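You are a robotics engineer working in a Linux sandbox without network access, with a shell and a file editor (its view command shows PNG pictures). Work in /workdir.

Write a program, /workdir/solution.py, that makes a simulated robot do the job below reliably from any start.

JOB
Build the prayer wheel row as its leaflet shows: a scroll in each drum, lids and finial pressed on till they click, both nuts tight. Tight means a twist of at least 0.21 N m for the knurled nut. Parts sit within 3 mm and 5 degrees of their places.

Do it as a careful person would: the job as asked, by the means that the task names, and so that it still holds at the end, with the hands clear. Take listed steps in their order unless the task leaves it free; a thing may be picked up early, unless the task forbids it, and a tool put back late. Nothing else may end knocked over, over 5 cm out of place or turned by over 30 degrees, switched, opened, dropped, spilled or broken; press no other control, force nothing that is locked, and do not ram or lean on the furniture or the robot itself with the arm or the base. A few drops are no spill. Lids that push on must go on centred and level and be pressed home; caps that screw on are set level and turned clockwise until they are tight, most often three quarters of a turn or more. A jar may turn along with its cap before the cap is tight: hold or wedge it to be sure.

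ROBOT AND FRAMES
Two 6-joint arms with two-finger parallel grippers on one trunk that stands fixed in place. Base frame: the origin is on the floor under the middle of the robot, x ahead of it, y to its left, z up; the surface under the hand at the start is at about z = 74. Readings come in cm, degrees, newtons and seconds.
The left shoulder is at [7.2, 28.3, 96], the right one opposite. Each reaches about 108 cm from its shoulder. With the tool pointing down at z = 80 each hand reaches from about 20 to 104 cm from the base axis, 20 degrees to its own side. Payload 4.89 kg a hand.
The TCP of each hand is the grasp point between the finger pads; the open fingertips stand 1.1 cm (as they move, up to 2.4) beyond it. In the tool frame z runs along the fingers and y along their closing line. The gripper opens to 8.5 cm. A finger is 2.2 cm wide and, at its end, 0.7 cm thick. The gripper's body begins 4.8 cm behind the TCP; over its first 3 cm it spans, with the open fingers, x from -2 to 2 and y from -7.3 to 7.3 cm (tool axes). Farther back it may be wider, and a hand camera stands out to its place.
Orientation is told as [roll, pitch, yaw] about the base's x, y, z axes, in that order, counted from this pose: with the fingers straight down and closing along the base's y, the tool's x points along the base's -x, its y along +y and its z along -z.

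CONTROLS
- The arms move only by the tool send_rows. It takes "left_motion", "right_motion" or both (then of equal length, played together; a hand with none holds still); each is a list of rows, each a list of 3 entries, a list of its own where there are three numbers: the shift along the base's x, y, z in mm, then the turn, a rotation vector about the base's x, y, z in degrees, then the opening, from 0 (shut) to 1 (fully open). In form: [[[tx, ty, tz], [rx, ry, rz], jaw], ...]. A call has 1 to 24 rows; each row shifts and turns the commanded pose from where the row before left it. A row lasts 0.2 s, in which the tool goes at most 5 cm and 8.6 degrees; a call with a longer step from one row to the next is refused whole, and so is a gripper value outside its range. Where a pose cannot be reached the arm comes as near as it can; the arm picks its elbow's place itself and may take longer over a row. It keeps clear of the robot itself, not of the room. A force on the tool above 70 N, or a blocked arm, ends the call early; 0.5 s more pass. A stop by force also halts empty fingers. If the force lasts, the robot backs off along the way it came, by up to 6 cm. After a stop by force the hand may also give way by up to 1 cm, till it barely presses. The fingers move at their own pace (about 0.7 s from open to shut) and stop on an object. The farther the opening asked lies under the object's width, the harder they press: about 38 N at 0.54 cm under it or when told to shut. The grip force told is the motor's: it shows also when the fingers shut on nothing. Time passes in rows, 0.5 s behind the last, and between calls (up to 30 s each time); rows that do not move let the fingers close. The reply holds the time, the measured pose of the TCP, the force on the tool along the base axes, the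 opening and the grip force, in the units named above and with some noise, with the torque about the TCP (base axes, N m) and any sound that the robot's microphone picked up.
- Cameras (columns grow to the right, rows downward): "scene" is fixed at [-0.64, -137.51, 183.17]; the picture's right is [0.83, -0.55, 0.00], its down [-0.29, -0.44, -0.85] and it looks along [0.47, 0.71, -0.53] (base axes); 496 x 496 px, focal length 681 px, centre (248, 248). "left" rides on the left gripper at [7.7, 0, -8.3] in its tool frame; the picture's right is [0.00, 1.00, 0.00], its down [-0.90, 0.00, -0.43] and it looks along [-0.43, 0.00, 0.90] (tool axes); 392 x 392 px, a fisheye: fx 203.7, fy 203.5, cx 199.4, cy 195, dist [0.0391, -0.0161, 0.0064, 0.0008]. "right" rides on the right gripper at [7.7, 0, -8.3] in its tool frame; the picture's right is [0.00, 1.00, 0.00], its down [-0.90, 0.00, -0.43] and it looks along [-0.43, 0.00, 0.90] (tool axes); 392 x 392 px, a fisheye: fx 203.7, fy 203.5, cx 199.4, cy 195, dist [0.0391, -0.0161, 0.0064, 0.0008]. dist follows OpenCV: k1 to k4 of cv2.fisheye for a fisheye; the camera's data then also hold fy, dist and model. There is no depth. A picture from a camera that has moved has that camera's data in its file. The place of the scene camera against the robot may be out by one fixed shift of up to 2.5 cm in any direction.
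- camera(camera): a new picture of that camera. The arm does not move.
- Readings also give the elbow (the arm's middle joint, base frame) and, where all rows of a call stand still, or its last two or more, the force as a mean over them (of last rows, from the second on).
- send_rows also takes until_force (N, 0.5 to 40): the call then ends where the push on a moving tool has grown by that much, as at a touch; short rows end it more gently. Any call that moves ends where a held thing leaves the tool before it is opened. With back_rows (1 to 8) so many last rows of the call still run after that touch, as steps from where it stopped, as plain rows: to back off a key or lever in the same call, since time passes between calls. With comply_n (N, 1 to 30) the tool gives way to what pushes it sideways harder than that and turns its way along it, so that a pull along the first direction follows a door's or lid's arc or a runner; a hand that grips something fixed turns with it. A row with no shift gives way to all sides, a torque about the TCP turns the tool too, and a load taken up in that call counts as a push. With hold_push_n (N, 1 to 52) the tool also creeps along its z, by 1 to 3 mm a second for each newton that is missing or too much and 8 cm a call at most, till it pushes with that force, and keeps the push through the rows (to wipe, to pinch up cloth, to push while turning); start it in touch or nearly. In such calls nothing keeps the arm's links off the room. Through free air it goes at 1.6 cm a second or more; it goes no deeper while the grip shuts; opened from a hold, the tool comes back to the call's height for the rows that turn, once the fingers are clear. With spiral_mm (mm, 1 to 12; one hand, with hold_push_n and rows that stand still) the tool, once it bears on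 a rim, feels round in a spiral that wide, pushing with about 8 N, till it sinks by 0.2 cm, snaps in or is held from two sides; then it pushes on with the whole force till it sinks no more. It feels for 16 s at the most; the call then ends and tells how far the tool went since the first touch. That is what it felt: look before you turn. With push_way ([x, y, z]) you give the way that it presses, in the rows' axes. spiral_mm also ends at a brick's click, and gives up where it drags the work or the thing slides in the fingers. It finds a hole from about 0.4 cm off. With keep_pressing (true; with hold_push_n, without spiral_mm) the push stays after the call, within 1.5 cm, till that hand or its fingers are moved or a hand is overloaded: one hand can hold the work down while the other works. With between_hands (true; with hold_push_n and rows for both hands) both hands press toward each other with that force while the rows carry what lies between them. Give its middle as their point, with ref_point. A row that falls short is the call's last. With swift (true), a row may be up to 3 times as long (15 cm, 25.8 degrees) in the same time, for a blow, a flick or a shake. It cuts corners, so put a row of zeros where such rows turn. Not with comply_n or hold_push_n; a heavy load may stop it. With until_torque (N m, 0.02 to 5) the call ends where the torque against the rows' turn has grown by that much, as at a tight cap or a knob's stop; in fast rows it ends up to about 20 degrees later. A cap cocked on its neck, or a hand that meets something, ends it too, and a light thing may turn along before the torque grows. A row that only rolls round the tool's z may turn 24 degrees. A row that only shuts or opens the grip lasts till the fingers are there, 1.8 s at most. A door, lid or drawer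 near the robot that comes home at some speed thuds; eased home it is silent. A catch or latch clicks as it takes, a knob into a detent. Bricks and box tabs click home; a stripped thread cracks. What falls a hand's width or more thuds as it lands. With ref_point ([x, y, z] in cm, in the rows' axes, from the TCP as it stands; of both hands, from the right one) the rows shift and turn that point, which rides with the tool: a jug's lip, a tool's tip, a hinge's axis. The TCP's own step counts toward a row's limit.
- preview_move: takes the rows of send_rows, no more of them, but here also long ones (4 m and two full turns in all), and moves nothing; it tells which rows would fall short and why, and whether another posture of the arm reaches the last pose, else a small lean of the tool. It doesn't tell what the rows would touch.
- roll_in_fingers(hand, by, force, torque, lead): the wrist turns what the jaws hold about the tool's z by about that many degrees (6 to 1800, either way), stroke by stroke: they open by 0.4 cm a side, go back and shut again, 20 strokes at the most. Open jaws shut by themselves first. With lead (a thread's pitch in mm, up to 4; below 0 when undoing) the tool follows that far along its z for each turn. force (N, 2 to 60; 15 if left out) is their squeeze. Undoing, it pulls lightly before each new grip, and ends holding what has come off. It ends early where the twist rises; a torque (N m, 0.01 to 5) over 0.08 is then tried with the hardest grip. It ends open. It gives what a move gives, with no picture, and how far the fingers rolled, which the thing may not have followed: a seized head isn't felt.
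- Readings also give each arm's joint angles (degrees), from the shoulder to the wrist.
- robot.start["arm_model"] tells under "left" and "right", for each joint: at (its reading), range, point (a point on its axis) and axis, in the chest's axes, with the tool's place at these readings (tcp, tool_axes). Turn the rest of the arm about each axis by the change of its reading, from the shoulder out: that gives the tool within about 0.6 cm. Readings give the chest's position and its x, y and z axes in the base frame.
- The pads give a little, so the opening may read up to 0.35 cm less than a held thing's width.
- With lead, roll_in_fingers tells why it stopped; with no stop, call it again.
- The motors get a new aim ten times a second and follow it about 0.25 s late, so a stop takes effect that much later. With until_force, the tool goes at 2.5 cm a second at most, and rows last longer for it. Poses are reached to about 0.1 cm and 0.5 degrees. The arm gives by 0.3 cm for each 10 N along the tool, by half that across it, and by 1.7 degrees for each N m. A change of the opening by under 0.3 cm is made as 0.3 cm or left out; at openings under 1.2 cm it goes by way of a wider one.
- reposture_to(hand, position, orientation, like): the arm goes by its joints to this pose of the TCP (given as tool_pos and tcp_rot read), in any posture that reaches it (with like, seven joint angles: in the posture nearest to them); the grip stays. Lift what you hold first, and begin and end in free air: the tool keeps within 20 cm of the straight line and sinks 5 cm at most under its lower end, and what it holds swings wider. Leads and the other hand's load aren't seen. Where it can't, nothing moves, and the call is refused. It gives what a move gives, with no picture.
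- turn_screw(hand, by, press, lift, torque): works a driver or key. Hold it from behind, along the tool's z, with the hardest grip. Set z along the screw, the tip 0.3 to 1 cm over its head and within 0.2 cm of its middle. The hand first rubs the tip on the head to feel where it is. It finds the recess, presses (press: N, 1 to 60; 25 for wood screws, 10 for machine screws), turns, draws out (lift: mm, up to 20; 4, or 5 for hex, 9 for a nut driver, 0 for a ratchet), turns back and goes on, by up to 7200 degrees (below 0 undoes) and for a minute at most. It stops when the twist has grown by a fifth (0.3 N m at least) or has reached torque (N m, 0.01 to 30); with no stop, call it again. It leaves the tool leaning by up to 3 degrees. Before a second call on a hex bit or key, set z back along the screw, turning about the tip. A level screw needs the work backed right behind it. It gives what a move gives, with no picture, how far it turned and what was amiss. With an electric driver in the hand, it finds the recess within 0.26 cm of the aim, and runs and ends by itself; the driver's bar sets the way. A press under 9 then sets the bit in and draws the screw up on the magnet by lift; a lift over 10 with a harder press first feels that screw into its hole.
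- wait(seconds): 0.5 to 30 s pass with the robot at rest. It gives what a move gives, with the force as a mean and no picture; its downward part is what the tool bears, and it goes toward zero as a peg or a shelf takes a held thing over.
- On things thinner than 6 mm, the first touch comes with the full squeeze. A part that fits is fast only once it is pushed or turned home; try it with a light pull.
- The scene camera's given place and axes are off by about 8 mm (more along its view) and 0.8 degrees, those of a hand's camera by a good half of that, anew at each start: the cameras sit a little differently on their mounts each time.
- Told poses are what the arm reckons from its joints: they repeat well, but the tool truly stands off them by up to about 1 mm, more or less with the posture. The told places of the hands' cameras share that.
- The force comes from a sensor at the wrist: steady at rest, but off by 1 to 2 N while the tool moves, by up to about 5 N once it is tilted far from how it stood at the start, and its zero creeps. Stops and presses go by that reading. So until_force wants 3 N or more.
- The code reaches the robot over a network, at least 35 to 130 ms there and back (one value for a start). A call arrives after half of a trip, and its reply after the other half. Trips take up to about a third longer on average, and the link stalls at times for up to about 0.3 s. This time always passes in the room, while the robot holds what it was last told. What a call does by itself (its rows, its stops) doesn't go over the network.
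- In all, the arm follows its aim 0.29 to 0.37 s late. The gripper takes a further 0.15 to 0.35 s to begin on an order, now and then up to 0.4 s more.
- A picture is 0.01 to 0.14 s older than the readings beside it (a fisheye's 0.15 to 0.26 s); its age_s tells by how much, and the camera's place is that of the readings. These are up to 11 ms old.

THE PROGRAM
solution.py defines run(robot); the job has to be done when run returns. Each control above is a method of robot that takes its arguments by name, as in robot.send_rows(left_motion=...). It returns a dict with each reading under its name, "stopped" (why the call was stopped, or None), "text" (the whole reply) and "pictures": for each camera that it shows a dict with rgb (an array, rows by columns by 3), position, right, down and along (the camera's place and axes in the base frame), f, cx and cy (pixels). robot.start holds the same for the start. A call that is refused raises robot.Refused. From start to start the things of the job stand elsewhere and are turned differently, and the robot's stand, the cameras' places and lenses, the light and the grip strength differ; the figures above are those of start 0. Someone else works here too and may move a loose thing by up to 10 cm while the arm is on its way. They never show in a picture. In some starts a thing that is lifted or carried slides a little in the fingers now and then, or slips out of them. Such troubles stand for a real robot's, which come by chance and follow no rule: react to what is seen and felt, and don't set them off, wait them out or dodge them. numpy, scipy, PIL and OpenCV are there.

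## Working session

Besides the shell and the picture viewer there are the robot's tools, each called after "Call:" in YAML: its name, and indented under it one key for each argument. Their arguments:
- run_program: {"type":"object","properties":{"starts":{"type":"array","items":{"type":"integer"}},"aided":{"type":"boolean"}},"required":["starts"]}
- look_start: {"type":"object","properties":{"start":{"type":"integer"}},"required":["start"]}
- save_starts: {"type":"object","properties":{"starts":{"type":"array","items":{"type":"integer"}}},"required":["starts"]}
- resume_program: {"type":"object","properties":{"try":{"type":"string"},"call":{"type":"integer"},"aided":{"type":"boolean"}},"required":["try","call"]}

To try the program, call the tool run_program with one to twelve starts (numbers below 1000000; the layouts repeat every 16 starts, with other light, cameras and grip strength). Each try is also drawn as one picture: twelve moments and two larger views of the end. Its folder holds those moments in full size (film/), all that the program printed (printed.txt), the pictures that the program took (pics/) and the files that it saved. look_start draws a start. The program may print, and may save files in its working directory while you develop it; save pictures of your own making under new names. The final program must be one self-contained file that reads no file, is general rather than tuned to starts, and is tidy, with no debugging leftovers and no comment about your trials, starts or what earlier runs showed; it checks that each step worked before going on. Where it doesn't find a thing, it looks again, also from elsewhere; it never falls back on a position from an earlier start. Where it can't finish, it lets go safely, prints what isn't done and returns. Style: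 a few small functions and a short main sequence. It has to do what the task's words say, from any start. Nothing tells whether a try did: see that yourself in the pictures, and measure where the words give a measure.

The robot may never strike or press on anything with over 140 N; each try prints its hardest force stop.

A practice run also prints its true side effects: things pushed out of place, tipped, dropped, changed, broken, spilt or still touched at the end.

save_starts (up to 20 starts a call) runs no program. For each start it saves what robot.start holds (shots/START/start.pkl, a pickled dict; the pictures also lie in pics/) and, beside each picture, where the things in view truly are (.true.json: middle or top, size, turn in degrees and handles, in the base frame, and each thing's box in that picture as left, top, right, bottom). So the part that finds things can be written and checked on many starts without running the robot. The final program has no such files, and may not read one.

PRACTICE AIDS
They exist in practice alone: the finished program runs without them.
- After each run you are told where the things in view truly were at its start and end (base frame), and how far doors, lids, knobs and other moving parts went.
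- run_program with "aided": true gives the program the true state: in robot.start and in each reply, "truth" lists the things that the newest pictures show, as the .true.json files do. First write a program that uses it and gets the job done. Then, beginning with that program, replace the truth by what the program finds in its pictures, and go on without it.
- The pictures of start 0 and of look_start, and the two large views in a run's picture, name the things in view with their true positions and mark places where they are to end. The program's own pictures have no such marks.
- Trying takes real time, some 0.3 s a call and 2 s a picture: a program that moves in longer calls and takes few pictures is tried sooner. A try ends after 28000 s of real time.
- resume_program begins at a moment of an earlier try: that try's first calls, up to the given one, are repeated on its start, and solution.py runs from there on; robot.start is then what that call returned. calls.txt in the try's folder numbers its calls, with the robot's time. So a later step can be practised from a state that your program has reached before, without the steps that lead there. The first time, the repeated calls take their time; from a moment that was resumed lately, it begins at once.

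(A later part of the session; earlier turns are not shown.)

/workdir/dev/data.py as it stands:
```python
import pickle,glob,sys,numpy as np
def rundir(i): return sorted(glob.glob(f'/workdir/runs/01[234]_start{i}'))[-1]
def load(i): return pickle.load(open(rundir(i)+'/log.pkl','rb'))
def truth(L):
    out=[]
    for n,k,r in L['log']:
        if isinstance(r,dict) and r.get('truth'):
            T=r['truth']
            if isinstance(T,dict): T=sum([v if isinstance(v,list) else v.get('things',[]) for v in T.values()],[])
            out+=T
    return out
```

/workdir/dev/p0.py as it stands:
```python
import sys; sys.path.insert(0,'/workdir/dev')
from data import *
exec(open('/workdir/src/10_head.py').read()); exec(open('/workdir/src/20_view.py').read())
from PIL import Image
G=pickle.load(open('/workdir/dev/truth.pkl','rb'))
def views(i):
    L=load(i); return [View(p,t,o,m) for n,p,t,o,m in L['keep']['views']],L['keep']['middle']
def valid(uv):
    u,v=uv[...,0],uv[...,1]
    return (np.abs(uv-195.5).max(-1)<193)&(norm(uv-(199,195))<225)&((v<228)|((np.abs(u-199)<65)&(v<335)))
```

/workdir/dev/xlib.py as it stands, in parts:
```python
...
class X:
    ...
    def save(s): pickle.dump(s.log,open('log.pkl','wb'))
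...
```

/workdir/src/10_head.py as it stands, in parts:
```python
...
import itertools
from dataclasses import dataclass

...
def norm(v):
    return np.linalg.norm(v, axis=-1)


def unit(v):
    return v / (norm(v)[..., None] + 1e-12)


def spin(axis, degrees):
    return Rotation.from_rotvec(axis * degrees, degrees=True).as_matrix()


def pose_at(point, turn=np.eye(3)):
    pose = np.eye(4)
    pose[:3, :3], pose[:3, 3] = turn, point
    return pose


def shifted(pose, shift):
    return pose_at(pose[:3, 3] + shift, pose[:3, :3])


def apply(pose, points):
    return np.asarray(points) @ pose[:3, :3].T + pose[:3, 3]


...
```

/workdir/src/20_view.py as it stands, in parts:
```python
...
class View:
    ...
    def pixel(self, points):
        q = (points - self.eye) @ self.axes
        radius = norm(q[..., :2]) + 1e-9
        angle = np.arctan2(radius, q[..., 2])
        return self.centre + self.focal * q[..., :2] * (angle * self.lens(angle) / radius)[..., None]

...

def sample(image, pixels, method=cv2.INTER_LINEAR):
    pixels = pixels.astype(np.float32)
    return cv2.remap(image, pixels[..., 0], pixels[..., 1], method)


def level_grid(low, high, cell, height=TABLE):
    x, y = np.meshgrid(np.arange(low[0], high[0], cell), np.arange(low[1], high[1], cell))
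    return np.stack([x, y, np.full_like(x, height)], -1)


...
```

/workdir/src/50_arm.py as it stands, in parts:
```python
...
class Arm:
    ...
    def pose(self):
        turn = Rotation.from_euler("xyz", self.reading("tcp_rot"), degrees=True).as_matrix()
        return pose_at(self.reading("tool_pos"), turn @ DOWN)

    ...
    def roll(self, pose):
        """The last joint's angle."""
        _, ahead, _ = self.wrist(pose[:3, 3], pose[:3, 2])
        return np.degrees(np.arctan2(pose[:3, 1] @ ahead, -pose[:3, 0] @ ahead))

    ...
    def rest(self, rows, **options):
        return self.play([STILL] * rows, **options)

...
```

View /tmp/a.png

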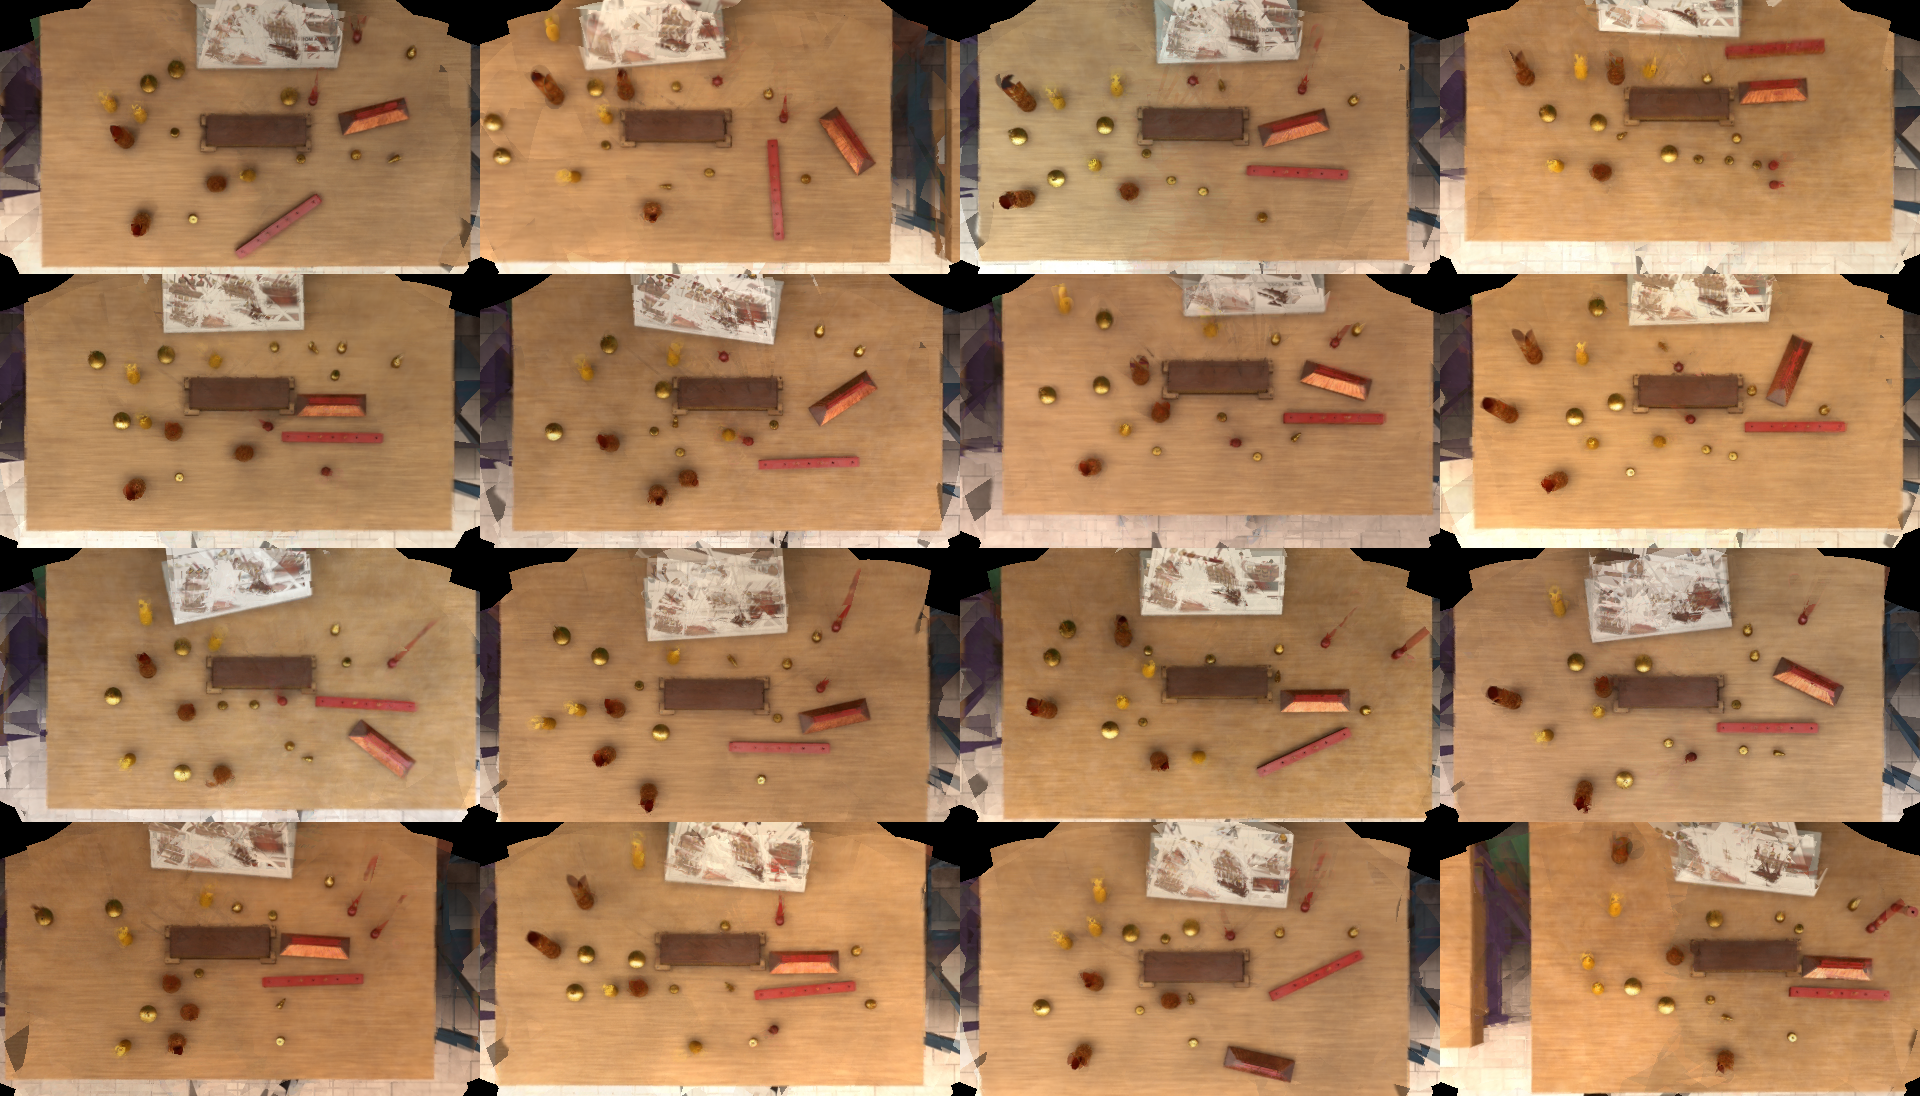

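```bash
cd /workdir/dev && cat > p2.py <<'E'
from p0 import *
def tints(v,m):
    lg=np.log(v.rgb.astype(np.float32)+8)
    g=level_grid(m[:2]+(-12,-50),m[:2]+(45,50),1.0); uv=v.pixel(g); ok=valid(uv)&(norm(g-v.eye)<50)
    t=np.median(sample(lg,uv)[ok],0); d=lg-t
    return np.stack([d[...,0]-d[...,1],d[...,1]-d[...,2],d.mean(-1)],-1)
if __name__=='__main__':
    rows=[]
    for i,k in ((0,8),(2,6),(6,16),(14,9),(15,19)):
        V,m=views(i); v=V[k]; T=tints(v,m)
        r=[v.rgb]+[np.dstack([np.clip(128+s*T[...,c],0,255).astype(np.uint8)]*3) for c,s in ((0,400),(1,200),(2,100))]
        rows.append(np.hstack(r))
    Image.fromarray(np.vstack(rows)).save('/tmp/a.png')
E
python p2.py
```

```text
(no output)
```

View /tmp/a.png

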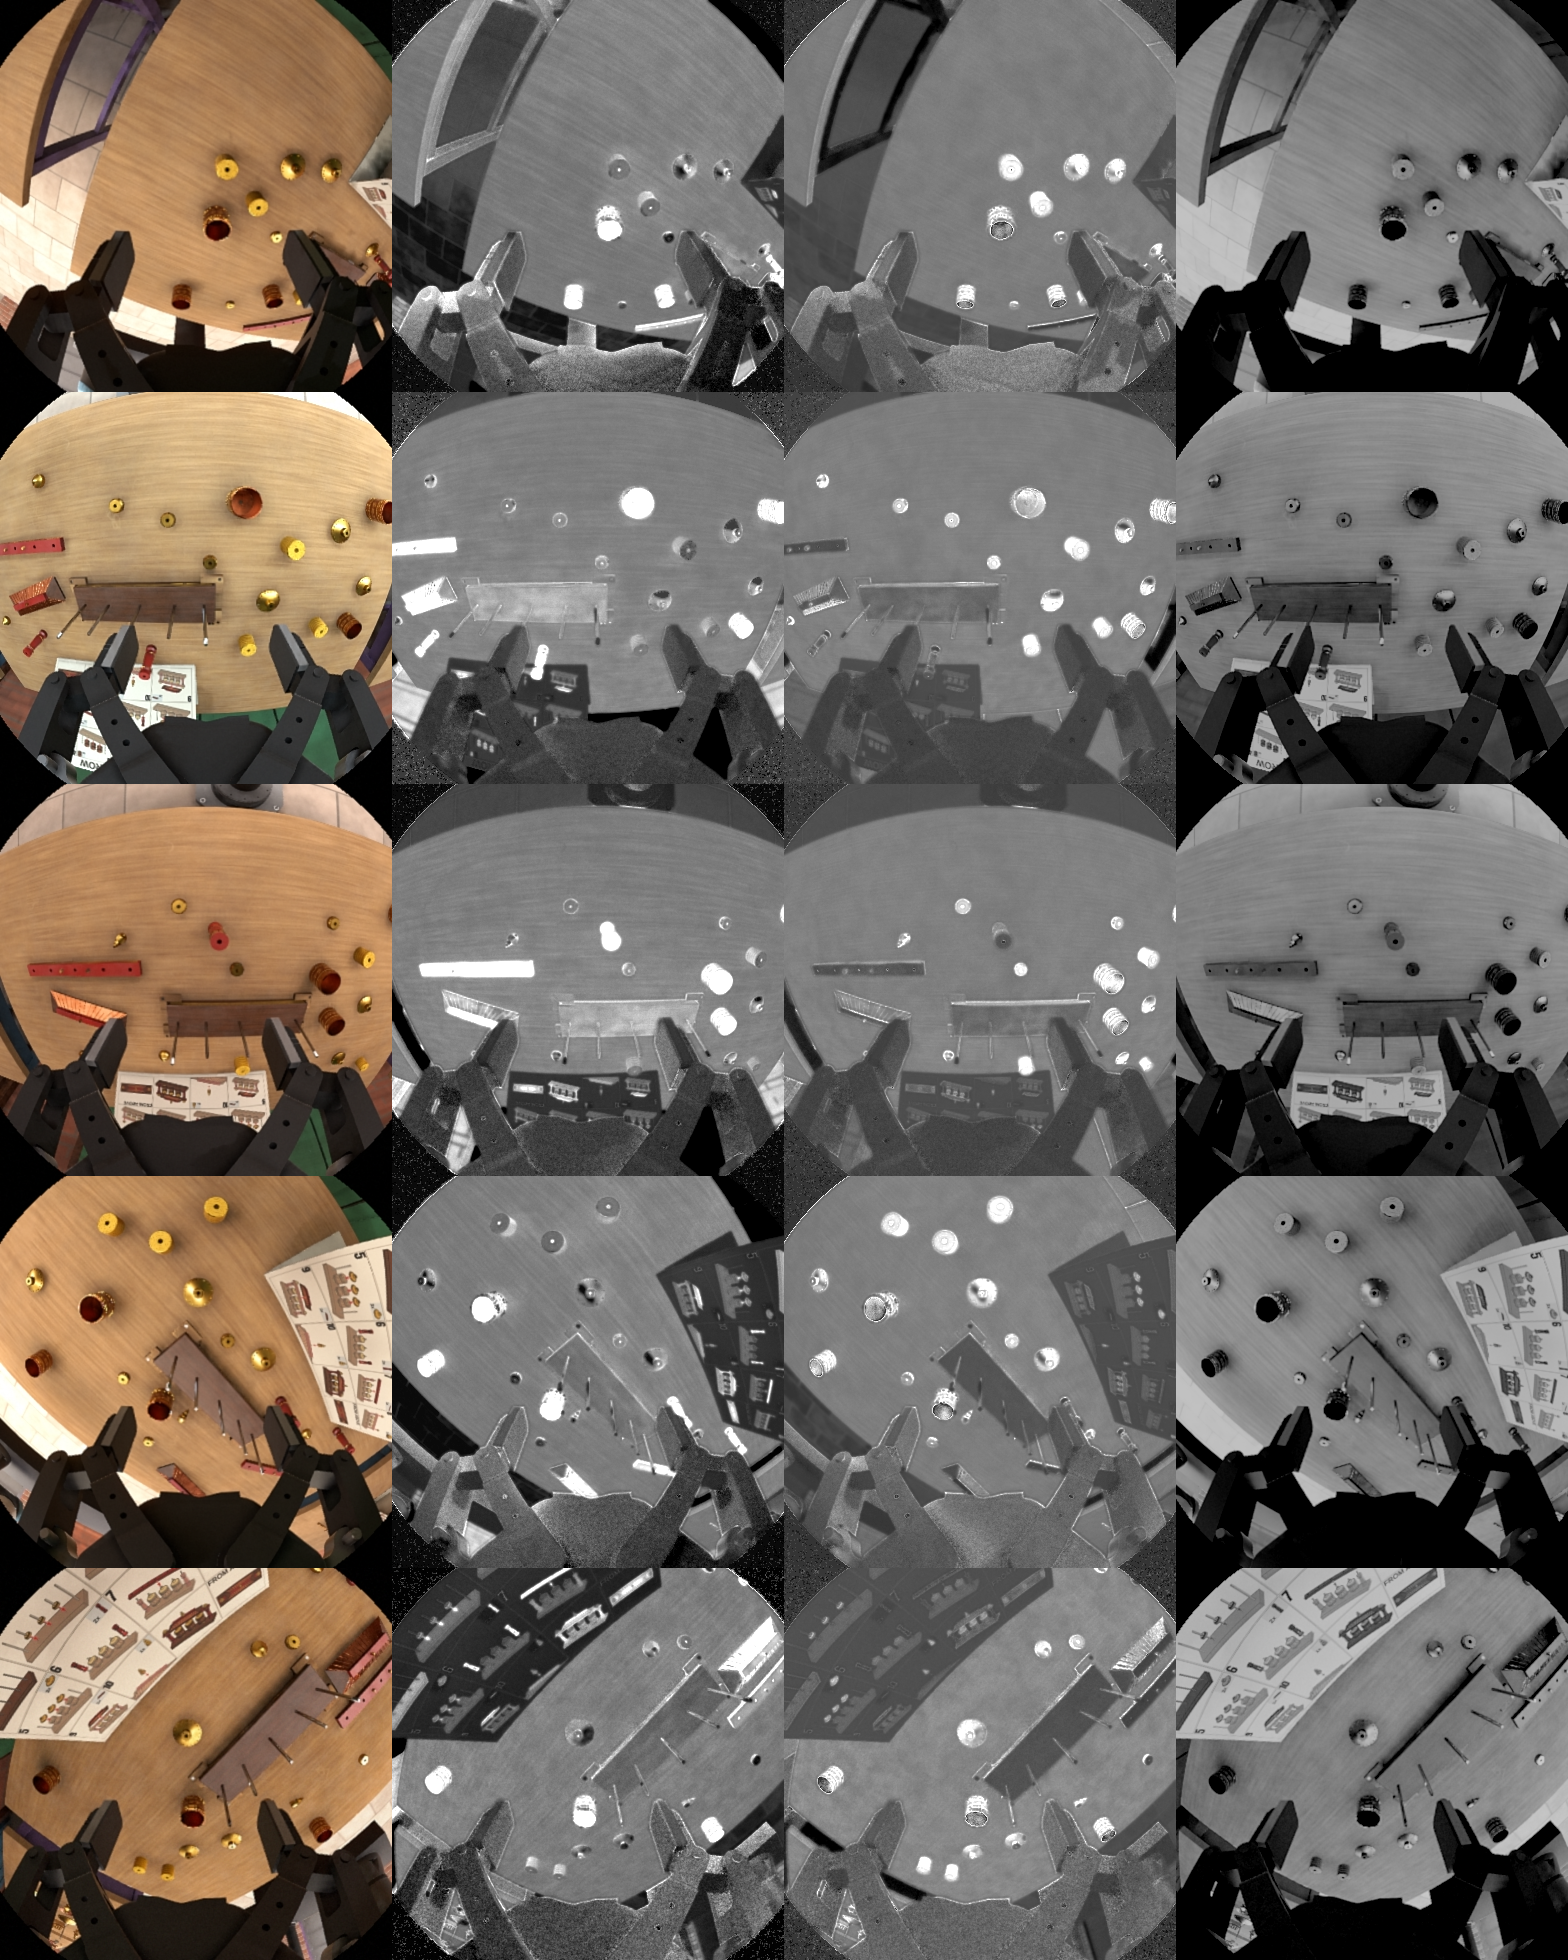

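```bash
cd /workdir/dev && cat > p3.py <<'E'
from p2 import *
H={'bearing collar':(1.2,.8),'copper drum':(2.6,1.5),'prayer scroll':(2,1.2),'turned post':(4,.6),'top beam':(1.4,1),'ridged roof':(1.5,1.5),'drum lid':(1,1.8)}
C={k:[] for k in H}; C['table']=[];C['base']=[]
rng=np.random.default_rng(0)
for i in range(16):
    V,m=views(i)
    for v in V:
        T=tints(v,m)
        for t in G[i]:
            h,r=H[t['name']]; a=rng.uniform(0,7,40); P=np.array(t['centre'][:2]+[74+h])+(np.stack([np.cos(a),np.sin(a),0*a],1)*r*rng.uniform(.5,1,(40,1)))
            uv=v.pixel(P)[None]; ok=valid(uv)&(norm(P-v.eye)<45); C[t['name']].append(sample(T,uv)[ok])
        g=level_grid(m[:2]+(-12,-50),m[:2]+(0,50),2.0); uv=v.pixel(g); ok=valid(uv)&(norm(g-v.eye)<45); C['table'].append(sample(T,uv)[ok])
np.set_printoptions(precision=2,suppress=True,linewidth=200)
for k,c in C.items():
    if c: c=np.vstack(c); print(k.ljust(15),*[np.percentile(c[:,j],[2,10,50,90,98]) for j in range(3)])
E
python p3.py
```

```text
bearing collar  [-0.31 -0.26  0.01  0.11  0.19] [-0.33 -0.16  0.44  0.71  0.92] [-1.39 -1.11 -0.37  0.52  0.64]
copper drum     [0.07 0.27 0.68 1.15 1.44] [-0.22  0.03  0.43  0.76  0.98] [-2.11 -1.88 -1.25 -0.41  0.06]
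prayer scroll   [-0.2  -0.11 -0.02  0.15  0.27] [0.34 0.46 0.69 1.28 1.66] [-1.3  -0.75 -0.    0.16  0.23]
turned post     [0.26 0.45 0.8  0.94 0.98] [-0.28 -0.15 -0.01  0.15  0.29] [-1.35 -1.2  -0.89 -0.51 -0.15]
top beam        [0.16 0.24 0.61 0.78 0.85] [-0.34 -0.3  -0.26 -0.2  -0.16] [-0.66 -0.54 -0.35  0.03  0.16]
ridged roof     [-0.08  0.11  0.45  0.9   1.03] [-0.31 -0.25 -0.03  0.3   0.5 ] [-1.5  -1.2  -0.58  0.21  0.44]
drum lid        [-0.3  -0.22  0.03  0.15  0.27] [-0.23  0.03  0.56  0.91  1.19] [-1.61 -1.28 -0.58  0.43  0.58]
table           [-0.1  -0.03 -0.01  0.01  0.36] [-0.25 -0.04 -0.01  0.02  0.3 ] [-0.98 -0.02  0.09  0.19  0.26]
```

```bash
cd /workdir && cat > src/15_parts.py <<'E'


# ---------------------------------------------------------------- the kit

def line_edges(ends, spacing=0.3):
    """Rows of (point, tangent) along straight lines."""
    rows = [np.zeros((0, 6))]
    for a, b in ends:
        count = int(np.clip(norm(b - a) / spacing, 1, 40))
        shares = (np.arange(count)[:, None] + 0.5) / count
        rows.append(np.hstack([a + shares * (b - a), np.tile(unit(b - a), (count, 1))]))
    return np.vstack(rows)


def circle(radius, height, at=0):
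    """Rows of (point, tangent) round a level circle."""
    angles = np.linspace(0, 2 * np.pi, int(10 + 16 * radius), endpoint=False)
    out = np.column_stack([np.cos(angles), np.sin(angles), 0 * angles])
    return np.hstack([radius * out + (at, 0, height), np.cross(Z, out)])


class Turned:
    """A solid of revolution, given by (radius, height) pairs, standing at some x."""

    def __init__(self, *profile, at=0):
        self.radii, self.heights = np.array(profile, float).T
        self.foot = X * at
        self.rims = [circle(radius, height, at) for radius, height in profile]

    def contains(self, points, margin):
        radius = np.interp(points[..., 2], self.heights, self.radii, -9, -9)
        return norm((points - self.foot)[..., :2]) < radius + margin

    def edges(self, eye):
        eye, ends = eye - self.foot, []
        for (r0, h0), (r1, h1) in itertools.pairwise(zip(self.radii, self.heights)):
            cosine = (r0 + (r1 - r0) / (h1 - h0) * (eye[2] - h0)) / (norm(eye[:2]) + 1e-6)
            if abs(cosine) < 1:
                for angle in np.arctan2(eye[1], eye[0]) + np.arccos(cosine) * np.array([1, -1]):
                    out = np.array([np.cos(angle), np.sin(angle), 0])
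                    ends.append((self.foot + r0 * out + h0 * Z, self.foot + r1 * out + h1 * Z))
        return np.vstack(self.rims + [line_edges(ends)])


class Block:
    """A solid with rectangular sections, given by (half length, half width, height)."""

    def __init__(self, *sections):
        self.lengths, self.widths, self.heights = np.array(sections, float).T
        corners = np.array(sections)[:, None] * [(1, 1, 1), (-1, 1, 1), (-1, -1, 1), (1, -1, 1)]
        self.rims = [line_edges(zip(rim, np.roll(rim, 1, 0))) for rim in corners]
        self.ribs = line_edges(zip(corners[:-1].reshape(-1, 3), corners[1:].reshape(-1, 3)))

    def contains(self, points, margin):
        x, y, z = np.moveaxis(points, -1, 0)
        length, width = (np.interp(z, self.heights, half, -9, -9) for half in (self.lengths, self.widths))
        return (np.abs(x) < length + margin) & (np.abs(y) < width + margin)

    def edges(self, eye):
        return np.vstack(self.rims + [self.ribs])


@dataclass(eq=False)
class Kind:
    """A kind of part: its looks, and how it rests on the table."""
    name: str
    count: int
    colour: str
    solids: list
    holes: list
    rest: np.ndarray = field(default_factory=lambda: np.eye(4))

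    def contains(self, points, margin=0):
        return np.any([solid.contains(points, margin) for solid in self.solids], 0)

    @cached_property
    def hull(self):
        return np.vstack([rim[:, :3] for solid in self.solids for rim in solid.rims])

    @cached_property
    def size(self):
        """Half length, half width and height."""
        return np.abs(self.hull).max(0)

    @property
    def round(self):
        return isinstance(self.solids[0], Turned)


@dataclass(eq=False)
class Thing:
    kind: Kind
    pose: np.ndarray

    @property
    def point(self):
        return self.pose[:3, 3]

    def contains(self, points, margin=0):
        return self.kind.contains((points - self.point) @ self.pose[:3, :3], margin)

    def hides(self, points, eye):
        """Which of the points lie behind this thing or inside it."""
        along = np.arange(0.15, min(2 * norm(self.kind.size), 14), 0.2)
        middle, rays = apply(self.pose, Z * self.kind.size[2] / 2), unit(eye - points)
        first = np.maximum(np.sum((middle - points) * rays, 1) - along[-1] / 2, 0)
        return self.contains(points[:, None] + rays[:, None] * (first[:, None] + along)[..., None], -0.02).any(1)

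    def edges(self, eye):
        """Points and tangents of the edges that show from the eye."""
        own_eye = (eye - self.point) @ self.pose[:3, :3]
        rows = np.vstack([solid.edges(own_eye) for solid in self.kind.solids] + self.kind.holes)
        points, tangents = apply(self.pose, rows[:, :3]), rows[:, 3:] @ self.pose[:3, :3].T
        shown = ~self.hides(points, eye)
        return points[shown], tangents[shown]


INNER, OUTER = (0, 7.0, -7.0), (12.8, -12.8)

BASE = Kind("base", 1, "dark", [Block((14.9, 4.2, 1.2), (14.9, 4.2, 2.4))]
            + [Turned((0.29, 2.4), (0.29, 12.0), at=x) for x in INNER]
            + [Turned((0.29, 2.4), (0.29, 13.6), at=x) for x in OUTER], [])
COLLAR = Kind("collar", 3, "gold", [Turned((1.35, 0), (1.35, 0.68), (1.1, 1.18))], [circle(0.33, 1.18)])
DRUM = Kind("drum", 3, "red", [Turned((2.32, 0), (2.48, 0.12), (2.48, 5.18))], [])
SCROLL = Kind("scroll", 3, "gold", [Turned((1.78, 0), (1.78, 3.78))], [circle(0.4, 3.78)])
LID = Kind("lid", 3, "gold", [Turned((2.2, 0), (2.59, 0.6), (2.59, 0.83), (0.88, 1.53), (0.88, 2.6), (0.78, 2.75))],
           [circle(0.33, 2.75)])
POST = Kind("post", 2, "red", [Turned((1.3, 0), (1.3, 1), (1.07, 1.2), (1.07, 7.8), (1.3, 8), (1.3, 9))],
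            [circle(0.33, 9)])
BEAM = Kind("beam", 1, "red", [Block((14.8, 1.4, 0), (14.8, 1.4, 1.4))], [circle(0.32, 1.4, x) for x in INNER + OUTER])
NUT = Kind("nut", 2, "gold", [Turned((1.4, 0), (1.4, 1.05), (0.72, 1.45), (0.42, 2.25), (0.1, 2.5))], [])
ROOF = Kind("roof", 1, "red", [Block((10.28, 3.3, 0), (10.28, 3.3, 0.76), (7, 0.8, 2.33), (7, 0.8, 3.3)),
                               Turned((0.3, 3.3), (0.3, 4.4))], [])
FINIAL = Kind("finial", 1, "gold", [Turned((0.77, 0), (0.87, 0.15), (0.87, 1.15), (0.45, 1.45), (0.72, 1.92),
                                           (0.35, 2.3), (0.47, 2.6), (0.02, 3.5))], [],
              pose_at(Z * 1.05, spin(Y, 100)))
KIT = (BASE, COLLAR, DRUM, SCROLL, LID, POST, BEAM, NUT, ROOF, FINIAL)
E
sed -i 's/^from dataclasses import dataclass$/from dataclasses import dataclass, field\nfrom functools import cached_property/' src/10_head.py
python - <<'E'
s=open('/workdir/src/20_view.py').read()
s=s.replace('''

def sample(image''','''
    def shows(self, pixels):
        """Which pixels lie in the picture, clear of the fingers."""
        u, v = np.moveaxis(pixels - (199, 195), -1, 0)
        between = np.abs(u) < 65 * (self.opening - 2) / 6.5
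        return (np.maximum(abs(u + 3.5), abs(v)) < 193) & (np.hypot(u, v) < 222) & (v < np.where(between, 140, 33))

    @cached_property
    def lab(self):
        return cv2.GaussianBlur(cv2.cvtColor(self.rgb.astype(np.float32) / 255, cv2.COLOR_RGB2Lab), (0, 0), 0.7)

    @cached_property
    def colours(self):
        """How far each pixel is of each colour, judged against the table's wood."""
        level = np.log(self.rgb.astype(np.float32) + 8)
        tints = level @ np.array([(1, -1, 0), (0, 1, -1), (1 / 3, 1 / 3, 1 / 3)], np.float32).T
        near = tints[10:228:3, 30:360:3].reshape(-1, 3)
        near = near[near[:, 0] + near[:, 1] > 0.3]
        counts, (reds, yellows) = np.histogramdd(near[:, :2], 60, [(-0.2, 1)] * 2)
        row, column = np.unravel_index(cv2.GaussianBlur(counts, (0, 0), 1).argmax(), counts.shape)
        wood = np.median(near[norm(near[:, :2] - (reds[row] + 0.01, yellows[column] + 0.01)) < 0.06], 0)
        red, yellow, light = np.moveaxis(tints - wood, -1, 0)
        grades = dict(
            red=np.minimum(red - 0.14, 1.3 * red - yellow + 0.1) / 0.12,
            gold=np.maximum(np.minimum(yellow - 0.2, yellow - 1.3 * red - 0.1) / 0.2,
                            np.minimum(-red - 0.1, yellow - 0.8 * red - 0.02) / 0.1),
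            dark=np.min([-light - 0.25, 0.15 - yellow, 0.4 - red], 0) / 0.12,
            white=np.min([-red - 0.1, -yellow - 0.15, light + 0.3], 0) / 0.1)
        return {name: np.clip(grade + 0.5, 0, 1) for name, grade in grades.items()}


def sample(image''')
open('/workdir/src/20_view.py','w').write(s)
E
cd dev && sed -i "s#exec(open('/workdir/src/20_view.py').read())#exec(open('/workdir/src/15_parts.py').read()); exec(open('/workdir/src/20_view.py').read())#" p0.py && cat > p4.py <<'E'
from p0 import *
rows=[]
for i,k in ((0,8),(2,6),(6,16),(14,9),(15,19),(9,18),(11,1),(3,13)):
    V,m=views(i); v=V[k]; c=v.colours
    im=c['red'][...,None]*(255,0,0)+c['gold'][...,None]*(0,255,0)+c['dark'][...,None]*(0,0,255)+c['white'][...,None]*(120,120,120)
    rows.append(np.hstack([v.rgb,np.clip(im,0,255).astype(np.uint8)]))
Image.fromarray(np.hstack([np.vstack(rows[:4]),np.vstack(rows[4:])])).save('/tmp/a.png')
E
python p4.py
```

```text
(no output)
```

View /tmp/a.png

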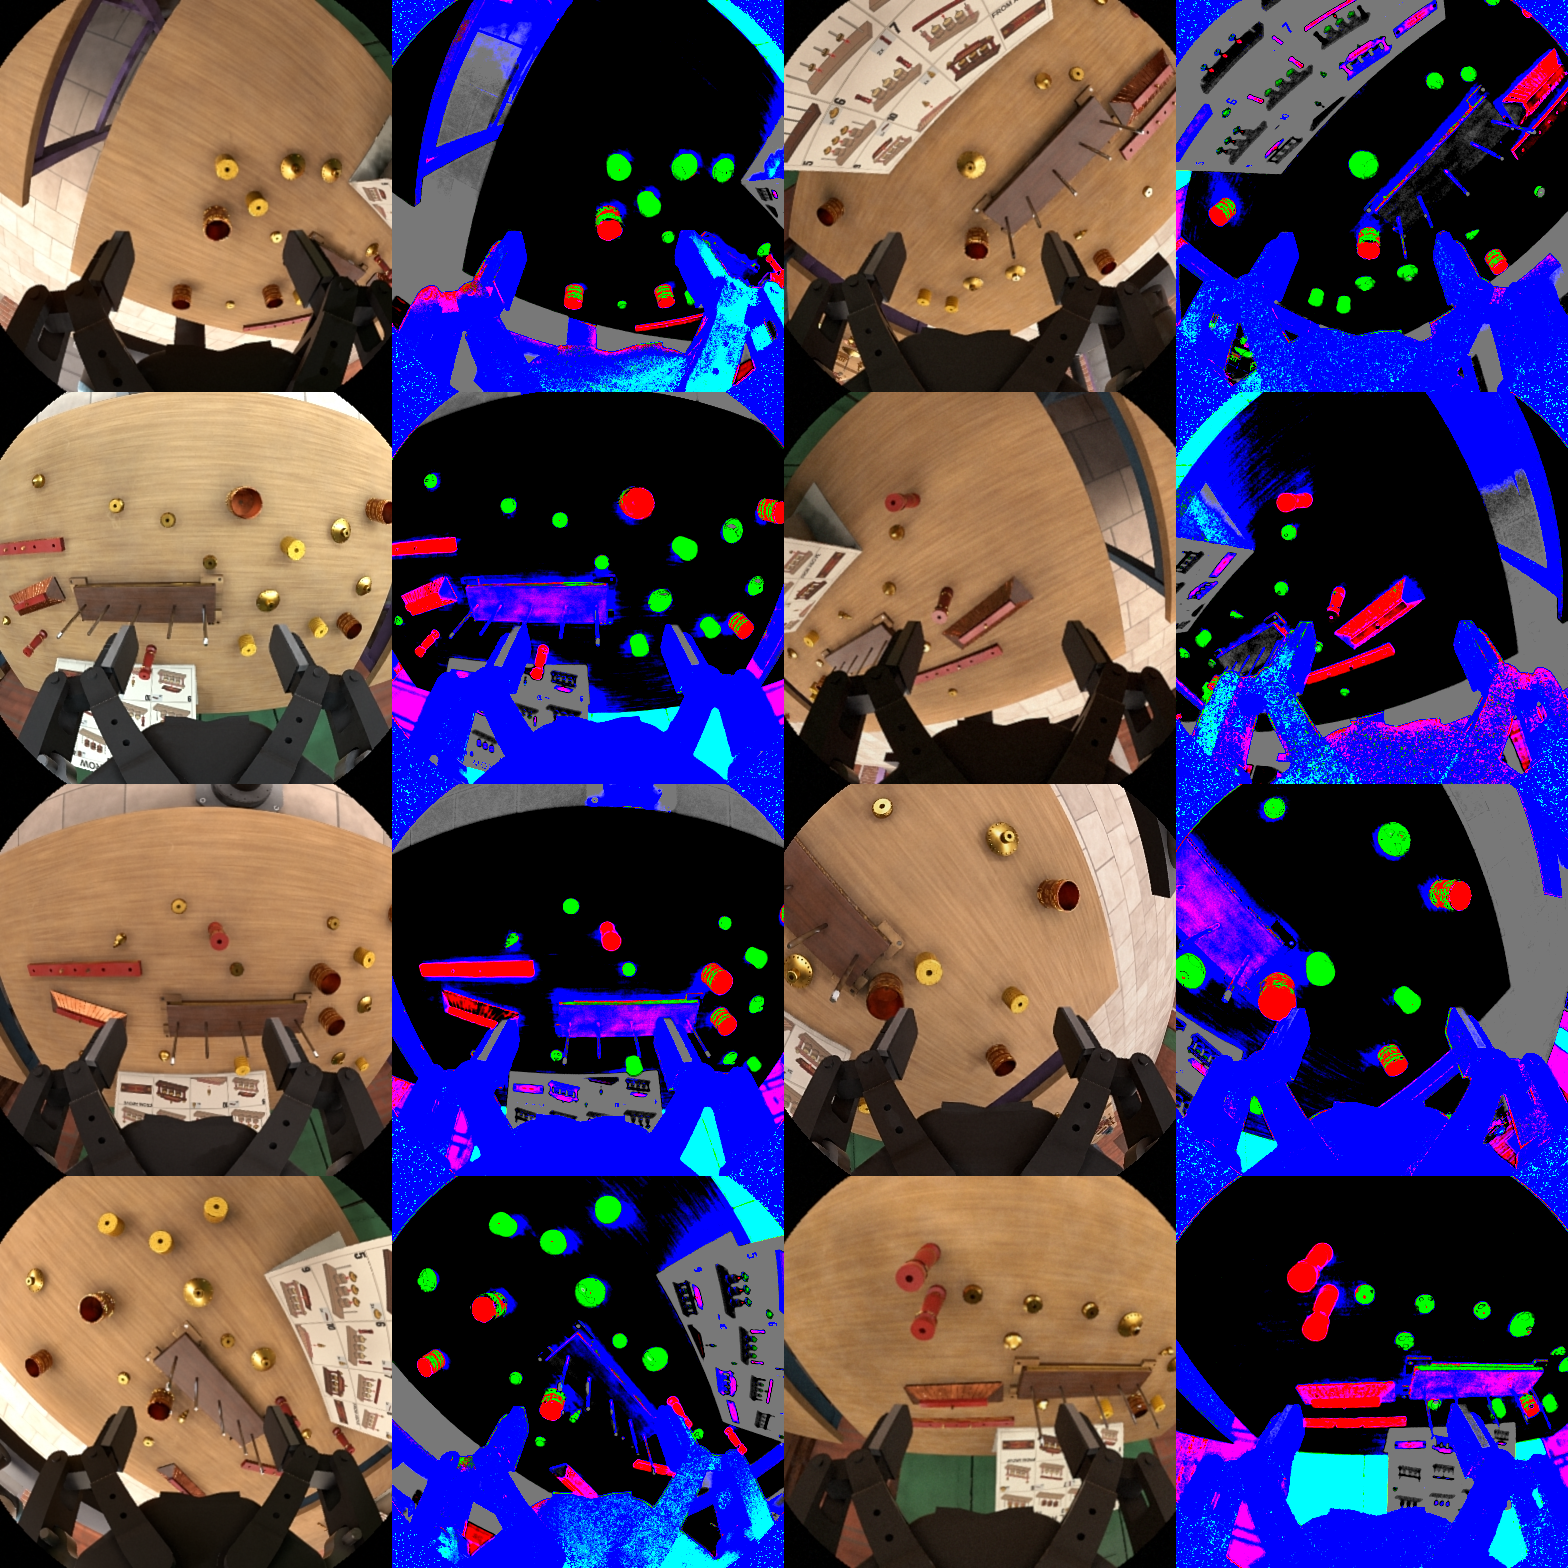

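```bash
cd /workdir && python - <<'E'
s=open('/workdir/src/20_view.py').read()
s=s.replace("red=np.minimum(red - 0.14, 1.3 * red - yellow + 0.1) / 0.12,","red=(red - 0.2 * yellow - 0.18) / 0.12,")
s=s.replace("dark=np.min([-light - 0.25, 0.15 - yellow, 0.4 - red], 0) / 0.12,","dark=np.min([-light - 1.5 * yellow - 0.38, 0.1 - light, 0.35 - red], 0) / 0.12,")
open('/workdir/src/20_view.py','w').write(s)
E
cat > src/30_find.py <<'E'


# ---------------------------------------------------------------- finding things

ON_TABLE = np.eye(6)[[0, 1, 5]]


def twisted(pose, twist):
    """The pose shifted by the first half of the twist and turned about its origin by the second."""
    return pose_at(pose[:3, 3] + twist[:3], Rotation.from_rotvec(twist[3:]).as_matrix() @ pose[:3, :3])


def facing(views, point, most=8):
    """The views that show a point, nearest first."""
    shown = [view for view in views if view.shows(view.pixel(point))]
    return sorted(shown, key=lambda view: norm(view.eye - point))[:most]


def sightings(thing, view, others):
    """The thing's edge points that a view shows, with their pixels and their normals in the picture."""
    points, tangents = thing.edges(view.eye)
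    shown = view.shows(view.pixel(points))
    for other in others:
        if norm(np.cross(other.point - view.eye, unit(thing.point - view.eye))) < norm(other.kind.size + thing.kind.size):
            shown &= ~other.hides(points, view.eye)
    points, tangents = points[shown], tangents[shown]
    pixels = view.pixel(points)
    return points, pixels, unit(view.pixel(points + 0.02 * tangents) - pixels)[:, ::-1] * (1, -1)


def contrast(view, pixels, normals, offsets):
    """The change of colour across each edge point, at some offsets from it."""
    places, half = pixels[:, None] + normals[:, None] * offsets[:, None], normals[:, None] / 2
    return norm(sample(view.lab, places + half, cv2.INTER_CUBIC) - sample(view.lab, places - half, cv2.INTER_CUBIC))


def fit(thing, views, others=(), freedoms=ON_TABLE, reaches=(3, 2, 1.5, 1.2)):
    """The thing, moved so that its edges lie on those in the views, and the share of them that do."""
    share = 0
    for reach in reaches:
        rows, offsets = [np.zeros((0, len(freedoms) + 2))], np.linspace(-reach, reach, 25)
        for view in views:
            points, pixels, normals = sightings(thing, view, others)
            if len(points):
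                ways = [f[:3] + np.cross(f[3:], points - thing.point) for f in freedoms]
                slopes = [np.sum((view.pixel(points + 1e-3 * way) - pixels) * normals, 1) / 1e-3 for way in ways]
                change = contrast(view, pixels, normals, offsets)
                gap, peak = offsets[change.argmax(1)], change.max(1)
                rows.append(np.column_stack(slopes + [gap, (abs(gap) < reach) * peak / (peak + 4)]))
        rows, change = np.vstack(rows), np.zeros(len(freedoms))
        slopes, gaps, weights = rows[:, :-2], rows[:, -2], rows[:, -1]
        for _ in range(6):
            trust = weights / (1 + ((slopes @ change - gaps) / (0.4 * reach)) ** 2)
            change = np.linalg.solve(slopes.T * trust @ slopes + 5 * np.eye(len(change)), slopes.T * trust @ gaps)
        thing, share = Thing(thing.kind, twisted(thing.pose, change @ freedoms)), trust.sum() / (len(trust) + 5)
    return thing, share


def likeness(thing, views):
    """How much more of the thing's colour lies within its outline than just outside, up to 1."""
    inner, outer = [[0]], [[0]]
    for view in views:
        mask = np.zeros(view.rgb.shape[:2], np.uint8)
        for rims in itertools.pairwise(thing.kind.solids[0].rims):
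            pixels = view.pixel(apply(thing.pose, np.vstack(rims)[:, :3]))
            cv2.fillConvexPoly(mask, cv2.convexHull(np.round(16 * pixels).astype(np.int32)), 1, shift=4)
        rows, columns = np.nonzero(cv2.dilate(mask, np.ones((5, 5))))
        shown = view.shows(np.column_stack([columns, rows]))
        colour, within = view.colours[thing.kind.colour][rows, columns], mask[rows, columns] > 0
        inner.append(colour[shown & within])
        outer.append(colour[shown & ~within])
    return np.concatenate(inner).mean() - np.concatenate(outer).mean()


class Survey:
    """What some views show over a stretch of the table."""

    CELL = 0.25

    def __init__(self, views, low, high):
        self.views, self.grid, self.maps = views, level_grid(low, high, self.CELL), {}

    def map(self, colour, height):
        """For each place at a height, the share of the views that show a colour there."""
        if height not in self.maps:
            points, total, sums = self.grid + Z * height, 1e-7, 0
            for view in self.views:
                pixels = view.pixel(points)
                weight = view.shows(pixels) * (20 / norm(points - view.eye)) ** 3
                sums += sample(np.dstack(list(view.colours.values())), pixels) * weight[..., None]
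                total += weight
            self.maps[height] = dict(zip(view.colours, np.float32(np.moveaxis(sums, -1, 0) / total)))
        return self.maps[height][colour]

    def guesses(self, kind, rest):
        """Yields things of a kind, in one way of resting, where the maps look like their sections."""
        hull = apply(rest, kind.hull)
        reach, top = np.ceil(norm(hull[:, :2]).max()) + 1, apply(rest, kind.solids[0].rims[-1][:, :3])[:, 2].max()
        patch = level_grid((-reach, -reach), (reach + 0.01, reach + 0.01), self.CELL, 0)
        heights = [h for h in (0.8, 2.2, 4.5, 8) if h < top and kind.contains((patch + Z * h - rest[:3, 3]) @ rest[:3, :3]).any()]
        if rest[2, 2] > 0.99 or rest[2, 2] < -0.99:
            yaws = [0] if kind.round else np.arange(0, 180, 4)
        else:
            yaws = np.arange(0, 360, 20)
        poses, scores = [pose_at(0 * Z, spin(Z, yaw)) @ rest for yaw in yaws], []
        for pose in poses:
            score = 0
            for height in heights:
                inside, wider = (Thing(kind, pose).contains(patch + Z * height, margin) for margin in (0, 0.7))
                kernel = inside / inside.sum() - 0.7 * (wider & ~inside) / (wider & ~inside).sum()
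                score += cv2.filter2D(self.map(kind.colour, height), -1, kernel) / len(heights)
            scores.append(score)
        best, which = np.max(scores, 0), np.argmax(scores, 0)
        rows, columns = np.nonzero((best == cv2.dilate(best, np.ones((13, 13)))) & (best > 0.3))
        for i in np.argsort(-best[rows, columns])[:2 * kind.count + 8]:
            self.last = best[rows[i], columns[i]]
            yield Thing(kind, shifted(poses[which[rows[i], columns[i]]], self.grid[rows[i], columns[i]]))
E
cd dev && sed -i "s#^from PIL import Image#exec(open('/workdir/src/30_find.py').read())\nfrom PIL import Image#" p0.py && cat > p5.py <<'E'
from p0 import *
import time
NM={'bearing collar':'collar','copper drum':'drum','prayer scroll':'scroll','turned post':'post','top beam':'beam','ridged roof':'roof','drum lid':'lid'}
def tr(i,p):
    d,t=min(((norm(np.array(t['centre'][:2])-p[:2]),NM[t['name']]) for t in G[i])); return t+' %.2f'%d if d<1.5 else '?'
if __name__=='__main__':
  R={}
  for i in map(int,sys.argv[1:]):
    V,m=views(i); t0=time.time(); S=Survey(V,m[:2]+(-18,-72),m[:2]+(64,72)); R[i]=[]
    for k in KIT:
        for g in S.guesses(k,k.rest):
            vs=facing(V,g.point+Z); l0=likeness(g,vs)
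            if l0<0.2: continue
            f,sh=fit(g,vs); R[i].append((k.name,f.pose,S.last,likeness(f,vs),sh,tr(i,f.point)))
    print(i,time.time()-t0,len(R[i]))
  pickle.dump(R,open('/tmp/cand_%s.pkl'%sys.argv[1],'wb'))
E
python p5.py 0 && python - <<'E'
import pickle
for r in pickle.load(open('/tmp/cand_0.pkl','rb'))[0]: print(r[0],r[1][:2,3].round(2),'%.2f %.2f %.2f'%r[2:5],r[5])
E
```

```text
Traceback (most recent call last):
  File "/workdir/dev/p5.py", line 11, in <module>
    for g in S.guesses(k,k.rest):
             ~~~~~~~~~^^^^^^^^^^
  File "<string>", line 114, in guesses
cv2.error: OpenCV(4.12.0) :-1: error: (-5:Bad argument) in function 'dilate'
> Overload resolution failed:
>  - src is not a numpy array, neither a scalar
>  - Expected Ptr<cv::UMat> for argument 'src'
```

```bash
cd /workdir && python - <<'E'
s=open('/workdir/src/30_find.py').read()
s=s.replace("""        hull = apply(rest, kind.hull)
        reach, top = np.ceil(norm(hull[:, :2]).max()) + 1, apply(rest, kind.solids[0].rims[-1][:, :3])[:, 2].max()
""","""        body = apply(rest, np.vstack(kind.solids[0].rims)[:, :3])
        reach = np.ceil(norm(body[:, :2]).max()) + 1
""").replace("""if h < top and kind.contains((patch + Z * h - rest[:3, 3]) @ rest[:3, :3]).any()]""","""if body[:, 2].min() < h < body[:, 2].max()]""")
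open('/workdir/src/30_find.py','w').write(s)
E
cd dev; python p5.py 0 && python - <<'E'
import pickle
for r in pickle.load(open('/tmp/cand_0.pkl','rb'))[0]: print(r[0],r[1][:2,3].round(2),'%.2f %.2f %.2f'%r[2:5],r[5])
E
```

```text
0 12.177678108215332 100
base [ 94.2  -69.59] 0.65 0.40 0.10 ?
base [82.74 -3.74] 0.60 0.43 0.11 ?
base [82.68  0.54] 0.59 0.39 0.10 ?
base [ 88.4  -69.43] 0.55 0.25 0.10 ?
base [ 77.24 -69.47] 0.48 0.23 0.11 ?
base [105.72  65.85] 0.48 0.34 0.07 ?
base [95.53 74.68] 0.46 0.26 0.08 ?
base [113.26  65.55] 0.46 0.29 0.12 ?
base [124.22  65.53] 0.45 0.26 0.07 ?
collar [ 75.08 -15.56] 0.82 0.82 0.35 collar 0.16
collar [57.18 16.82] 0.77 0.77 0.36 collar 0.13
collar [83.02 22.25] 0.77 0.81 0.41 collar 0.09
collar [ 76.38 -32.1 ] 0.76 0.77 0.26 ?
collar [107.  -48.7] 0.70 0.80 0.27 ?
collar [ 75.05 -44.26] 0.53 0.44 0.17 ?
collar [86.98 32.28] 0.53 0.31 0.12 scroll 0.94
collar [98.11 28.84] 0.50 0.40 0.19 lid 1.36
collar [69.6  -0.56] 0.50 0.35 0.13 scroll 0.91
collar [89.71 40.94] 0.49 0.26 0.12 scroll 1.41
collar [95.91 30.18] 0.49 0.29 0.17 ?
collar [103.18  22.02] 0.49 0.31 0.18 lid 1.30
collar [ 93.42 -10.78] 0.47 0.35 0.16 lid 1.21
collar [100.42  21.4 ] 0.47 0.30 0.16 ?
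drum [67.7   9.94] 0.61 0.82 0.25 drum 0.06
drum [56.15 32.15] 0.60 0.72 0.24 drum 0.38
drum [80.74 37.04] 0.57 0.80 0.35 drum 0.08
drum [ 62.2  -18.91] 0.51 0.39 0.12 ?
drum [ 60.23 -15.75] 0.44 0.29 0.09 ?
drum [55.44 -9.1 ] 0.42 0.28 0.11 beam 0.52
drum [ 92.89 -19.02] 0.40 0.32 0.07 post 0.12
drum [112.63 -31.45] 0.39 0.44 0.16 post 1.12
drum [ 87.31 -40.41] 0.38 0.28 0.12 ?
drum [ 85.99 -34.48] 0.38 0.27 0.12 ?
drum [51.62 -2.87] 0.38 0.28 0.11 ?
scroll [ 7.001e+01 -7.000e-02] 0.56 0.81 0.41 scroll 0.29
scroll [ 75.68 -32.  ] 0.56 0.36 0.12 ?
scroll [87.83 32.47] 0.56 0.82 0.48 scroll 0.08
scroll [106.96 -49.1 ] 0.54 0.34 0.16 ?
scroll [90.96 41.48] 0.53 0.83 0.46 scroll 0.05
scroll [ 74.45 -15.93] 0.50 0.32 0.13 collar 0.84
scroll [57.6  16.93] 0.49 0.31 0.11 collar 0.32
scroll [82.38 22.43] 0.49 0.30 0.08 collar 0.73
scroll [101.31  22.49] 0.48 0.44 0.14 lid 0.91
scroll [96.92 30.72] 0.47 0.39 0.13 lid 0.93
scroll [ 92.96 -11.4 ] 0.45 0.38 0.12 lid 1.07
scroll [125.17  63.81] 0.45 0.29 0.11 ?
scroll [ 75.07 -43.2 ] 0.33 0.20 0.12 ?
lid [101.84  21.79] 0.58 0.86 0.36 lid 0.06
lid [97.52 30.03] 0.55 0.84 0.36 lid 0.11
lid [ 93.75 -12.04] 0.52 0.74 0.31 lid 0.20
lid [70.67  0.23] 0.47 0.48 0.15 scroll 0.57
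lid [91.4  41.35] 0.46 0.49 0.13 scroll 0.43
lid [105.95 -48.34] 0.45 0.29 0.14 ?
lid [88.33 32.66] 0.45 0.49 0.15 scroll 0.46
lid [124.64  64.65] 0.42 0.28 0.09 ?
lid [ 74.69 -15.71] 0.42 0.25 0.12 collar 0.51
lid [82.56 22.38] 0.42 0.26 0.10 collar 0.55
lid [57.57 16.95] 0.41 0.26 0.12 collar 0.31
lid [ 76.1  -31.14] 0.41 0.30 0.13 ?
post [ 92.68 -19.19] 0.58 0.83 0.36 post 0.15
post [111.73 -32.44] 0.55 0.83 0.36 post 0.22
post [ 63.15 -19.87] 0.44 0.27 0.12 ?
post [111.34  64.16] 0.43 0.21 0.10 ?
post [ 59.07 -14.1 ] 0.39 0.21 0.08 ?
post [66.77 11.08] 0.38 0.28 0.11 drum 1.43
post [68.83 10.44] 0.38 0.32 0.13 drum 1.21
post [80.34 35.65] 0.38 0.29 0.12 drum 1.42
post [56.86 30.86] 0.38 0.31 0.14 drum 1.19
post [56.16 -9.89] 0.38 0.20 0.11 ?
post [ 83.46 -30.55] 0.32 0.22 0.12 ?
beam [55.1  -8.87] 0.72 0.81 0.44 beam 0.17
beam [ 89.88 -38.57] 0.41 0.32 0.12 ?
beam [ 86.5  -38.86] 0.36 0.29 0.14 ?
beam [117.84  69.27] 0.32 0.28 0.11 ?
nut [ 74.97 -15.57] 0.62 0.73 0.17 collar 0.21
nut [83.33 22.46] 0.61 0.58 0.17 collar 0.28
nut [57.25 16.73] 0.60 0.71 0.15 collar 0.08
nut [ 76.23 -32.06] 0.58 0.81 0.28 ?
nut [106.81 -48.7 ] 0.53 0.76 0.34 ?
nut [ 75.52 -43.73] 0.46 0.40 0.18 ?
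nut [86.96 32.26] 0.43 0.32 0.11 scroll 0.97
nut [96.99 31.16] 0.43 0.37 0.17 lid 1.22
nut [97.41 28.86] 0.42 0.36 0.17 lid 1.26
nut [69.81 -0.64] 0.42 0.36 0.11 scroll 0.89
nut [89.93 41.16] 0.41 0.33 0.12 scroll 1.12
nut [102.84  22.15] 0.41 0.31 0.20 lid 1.00
roof [ 87.76 -37.36] 0.55 0.72 0.38 roof 0.07
roof [ 57.85 -12.42] 0.49 0.40 0.10 ?
roof [52.8 -4.6] 0.48 0.37 0.10 ?
roof [114.21  69.88] 0.35 0.27 0.12 ?
finial [ 75.87 -44.88] 0.68 0.63 0.25 ?
finial [ 76.16 -15.79] 0.63 0.49 0.16 collar 1.13
finial [83.93 22.29] 0.63 0.49 0.23 collar 0.83
finial [ 76.41 -30.9 ] 0.60 0.44 0.16 ?
finial [96.8  28.24] 0.60 0.43 0.21 ?
finial [ 76.41 -33.03] 0.60 0.42 0.18 ?
finial [57.08 15.83] 0.59 0.42 0.20 collar 1.00
finial [99.36 30.65] 0.59 0.40 0.17 ?
finial [56.98 17.9 ] 0.58 0.46 0.18 collar 1.14
finial [96.07 31.4 ] 0.58 0.39 0.19 ?
```

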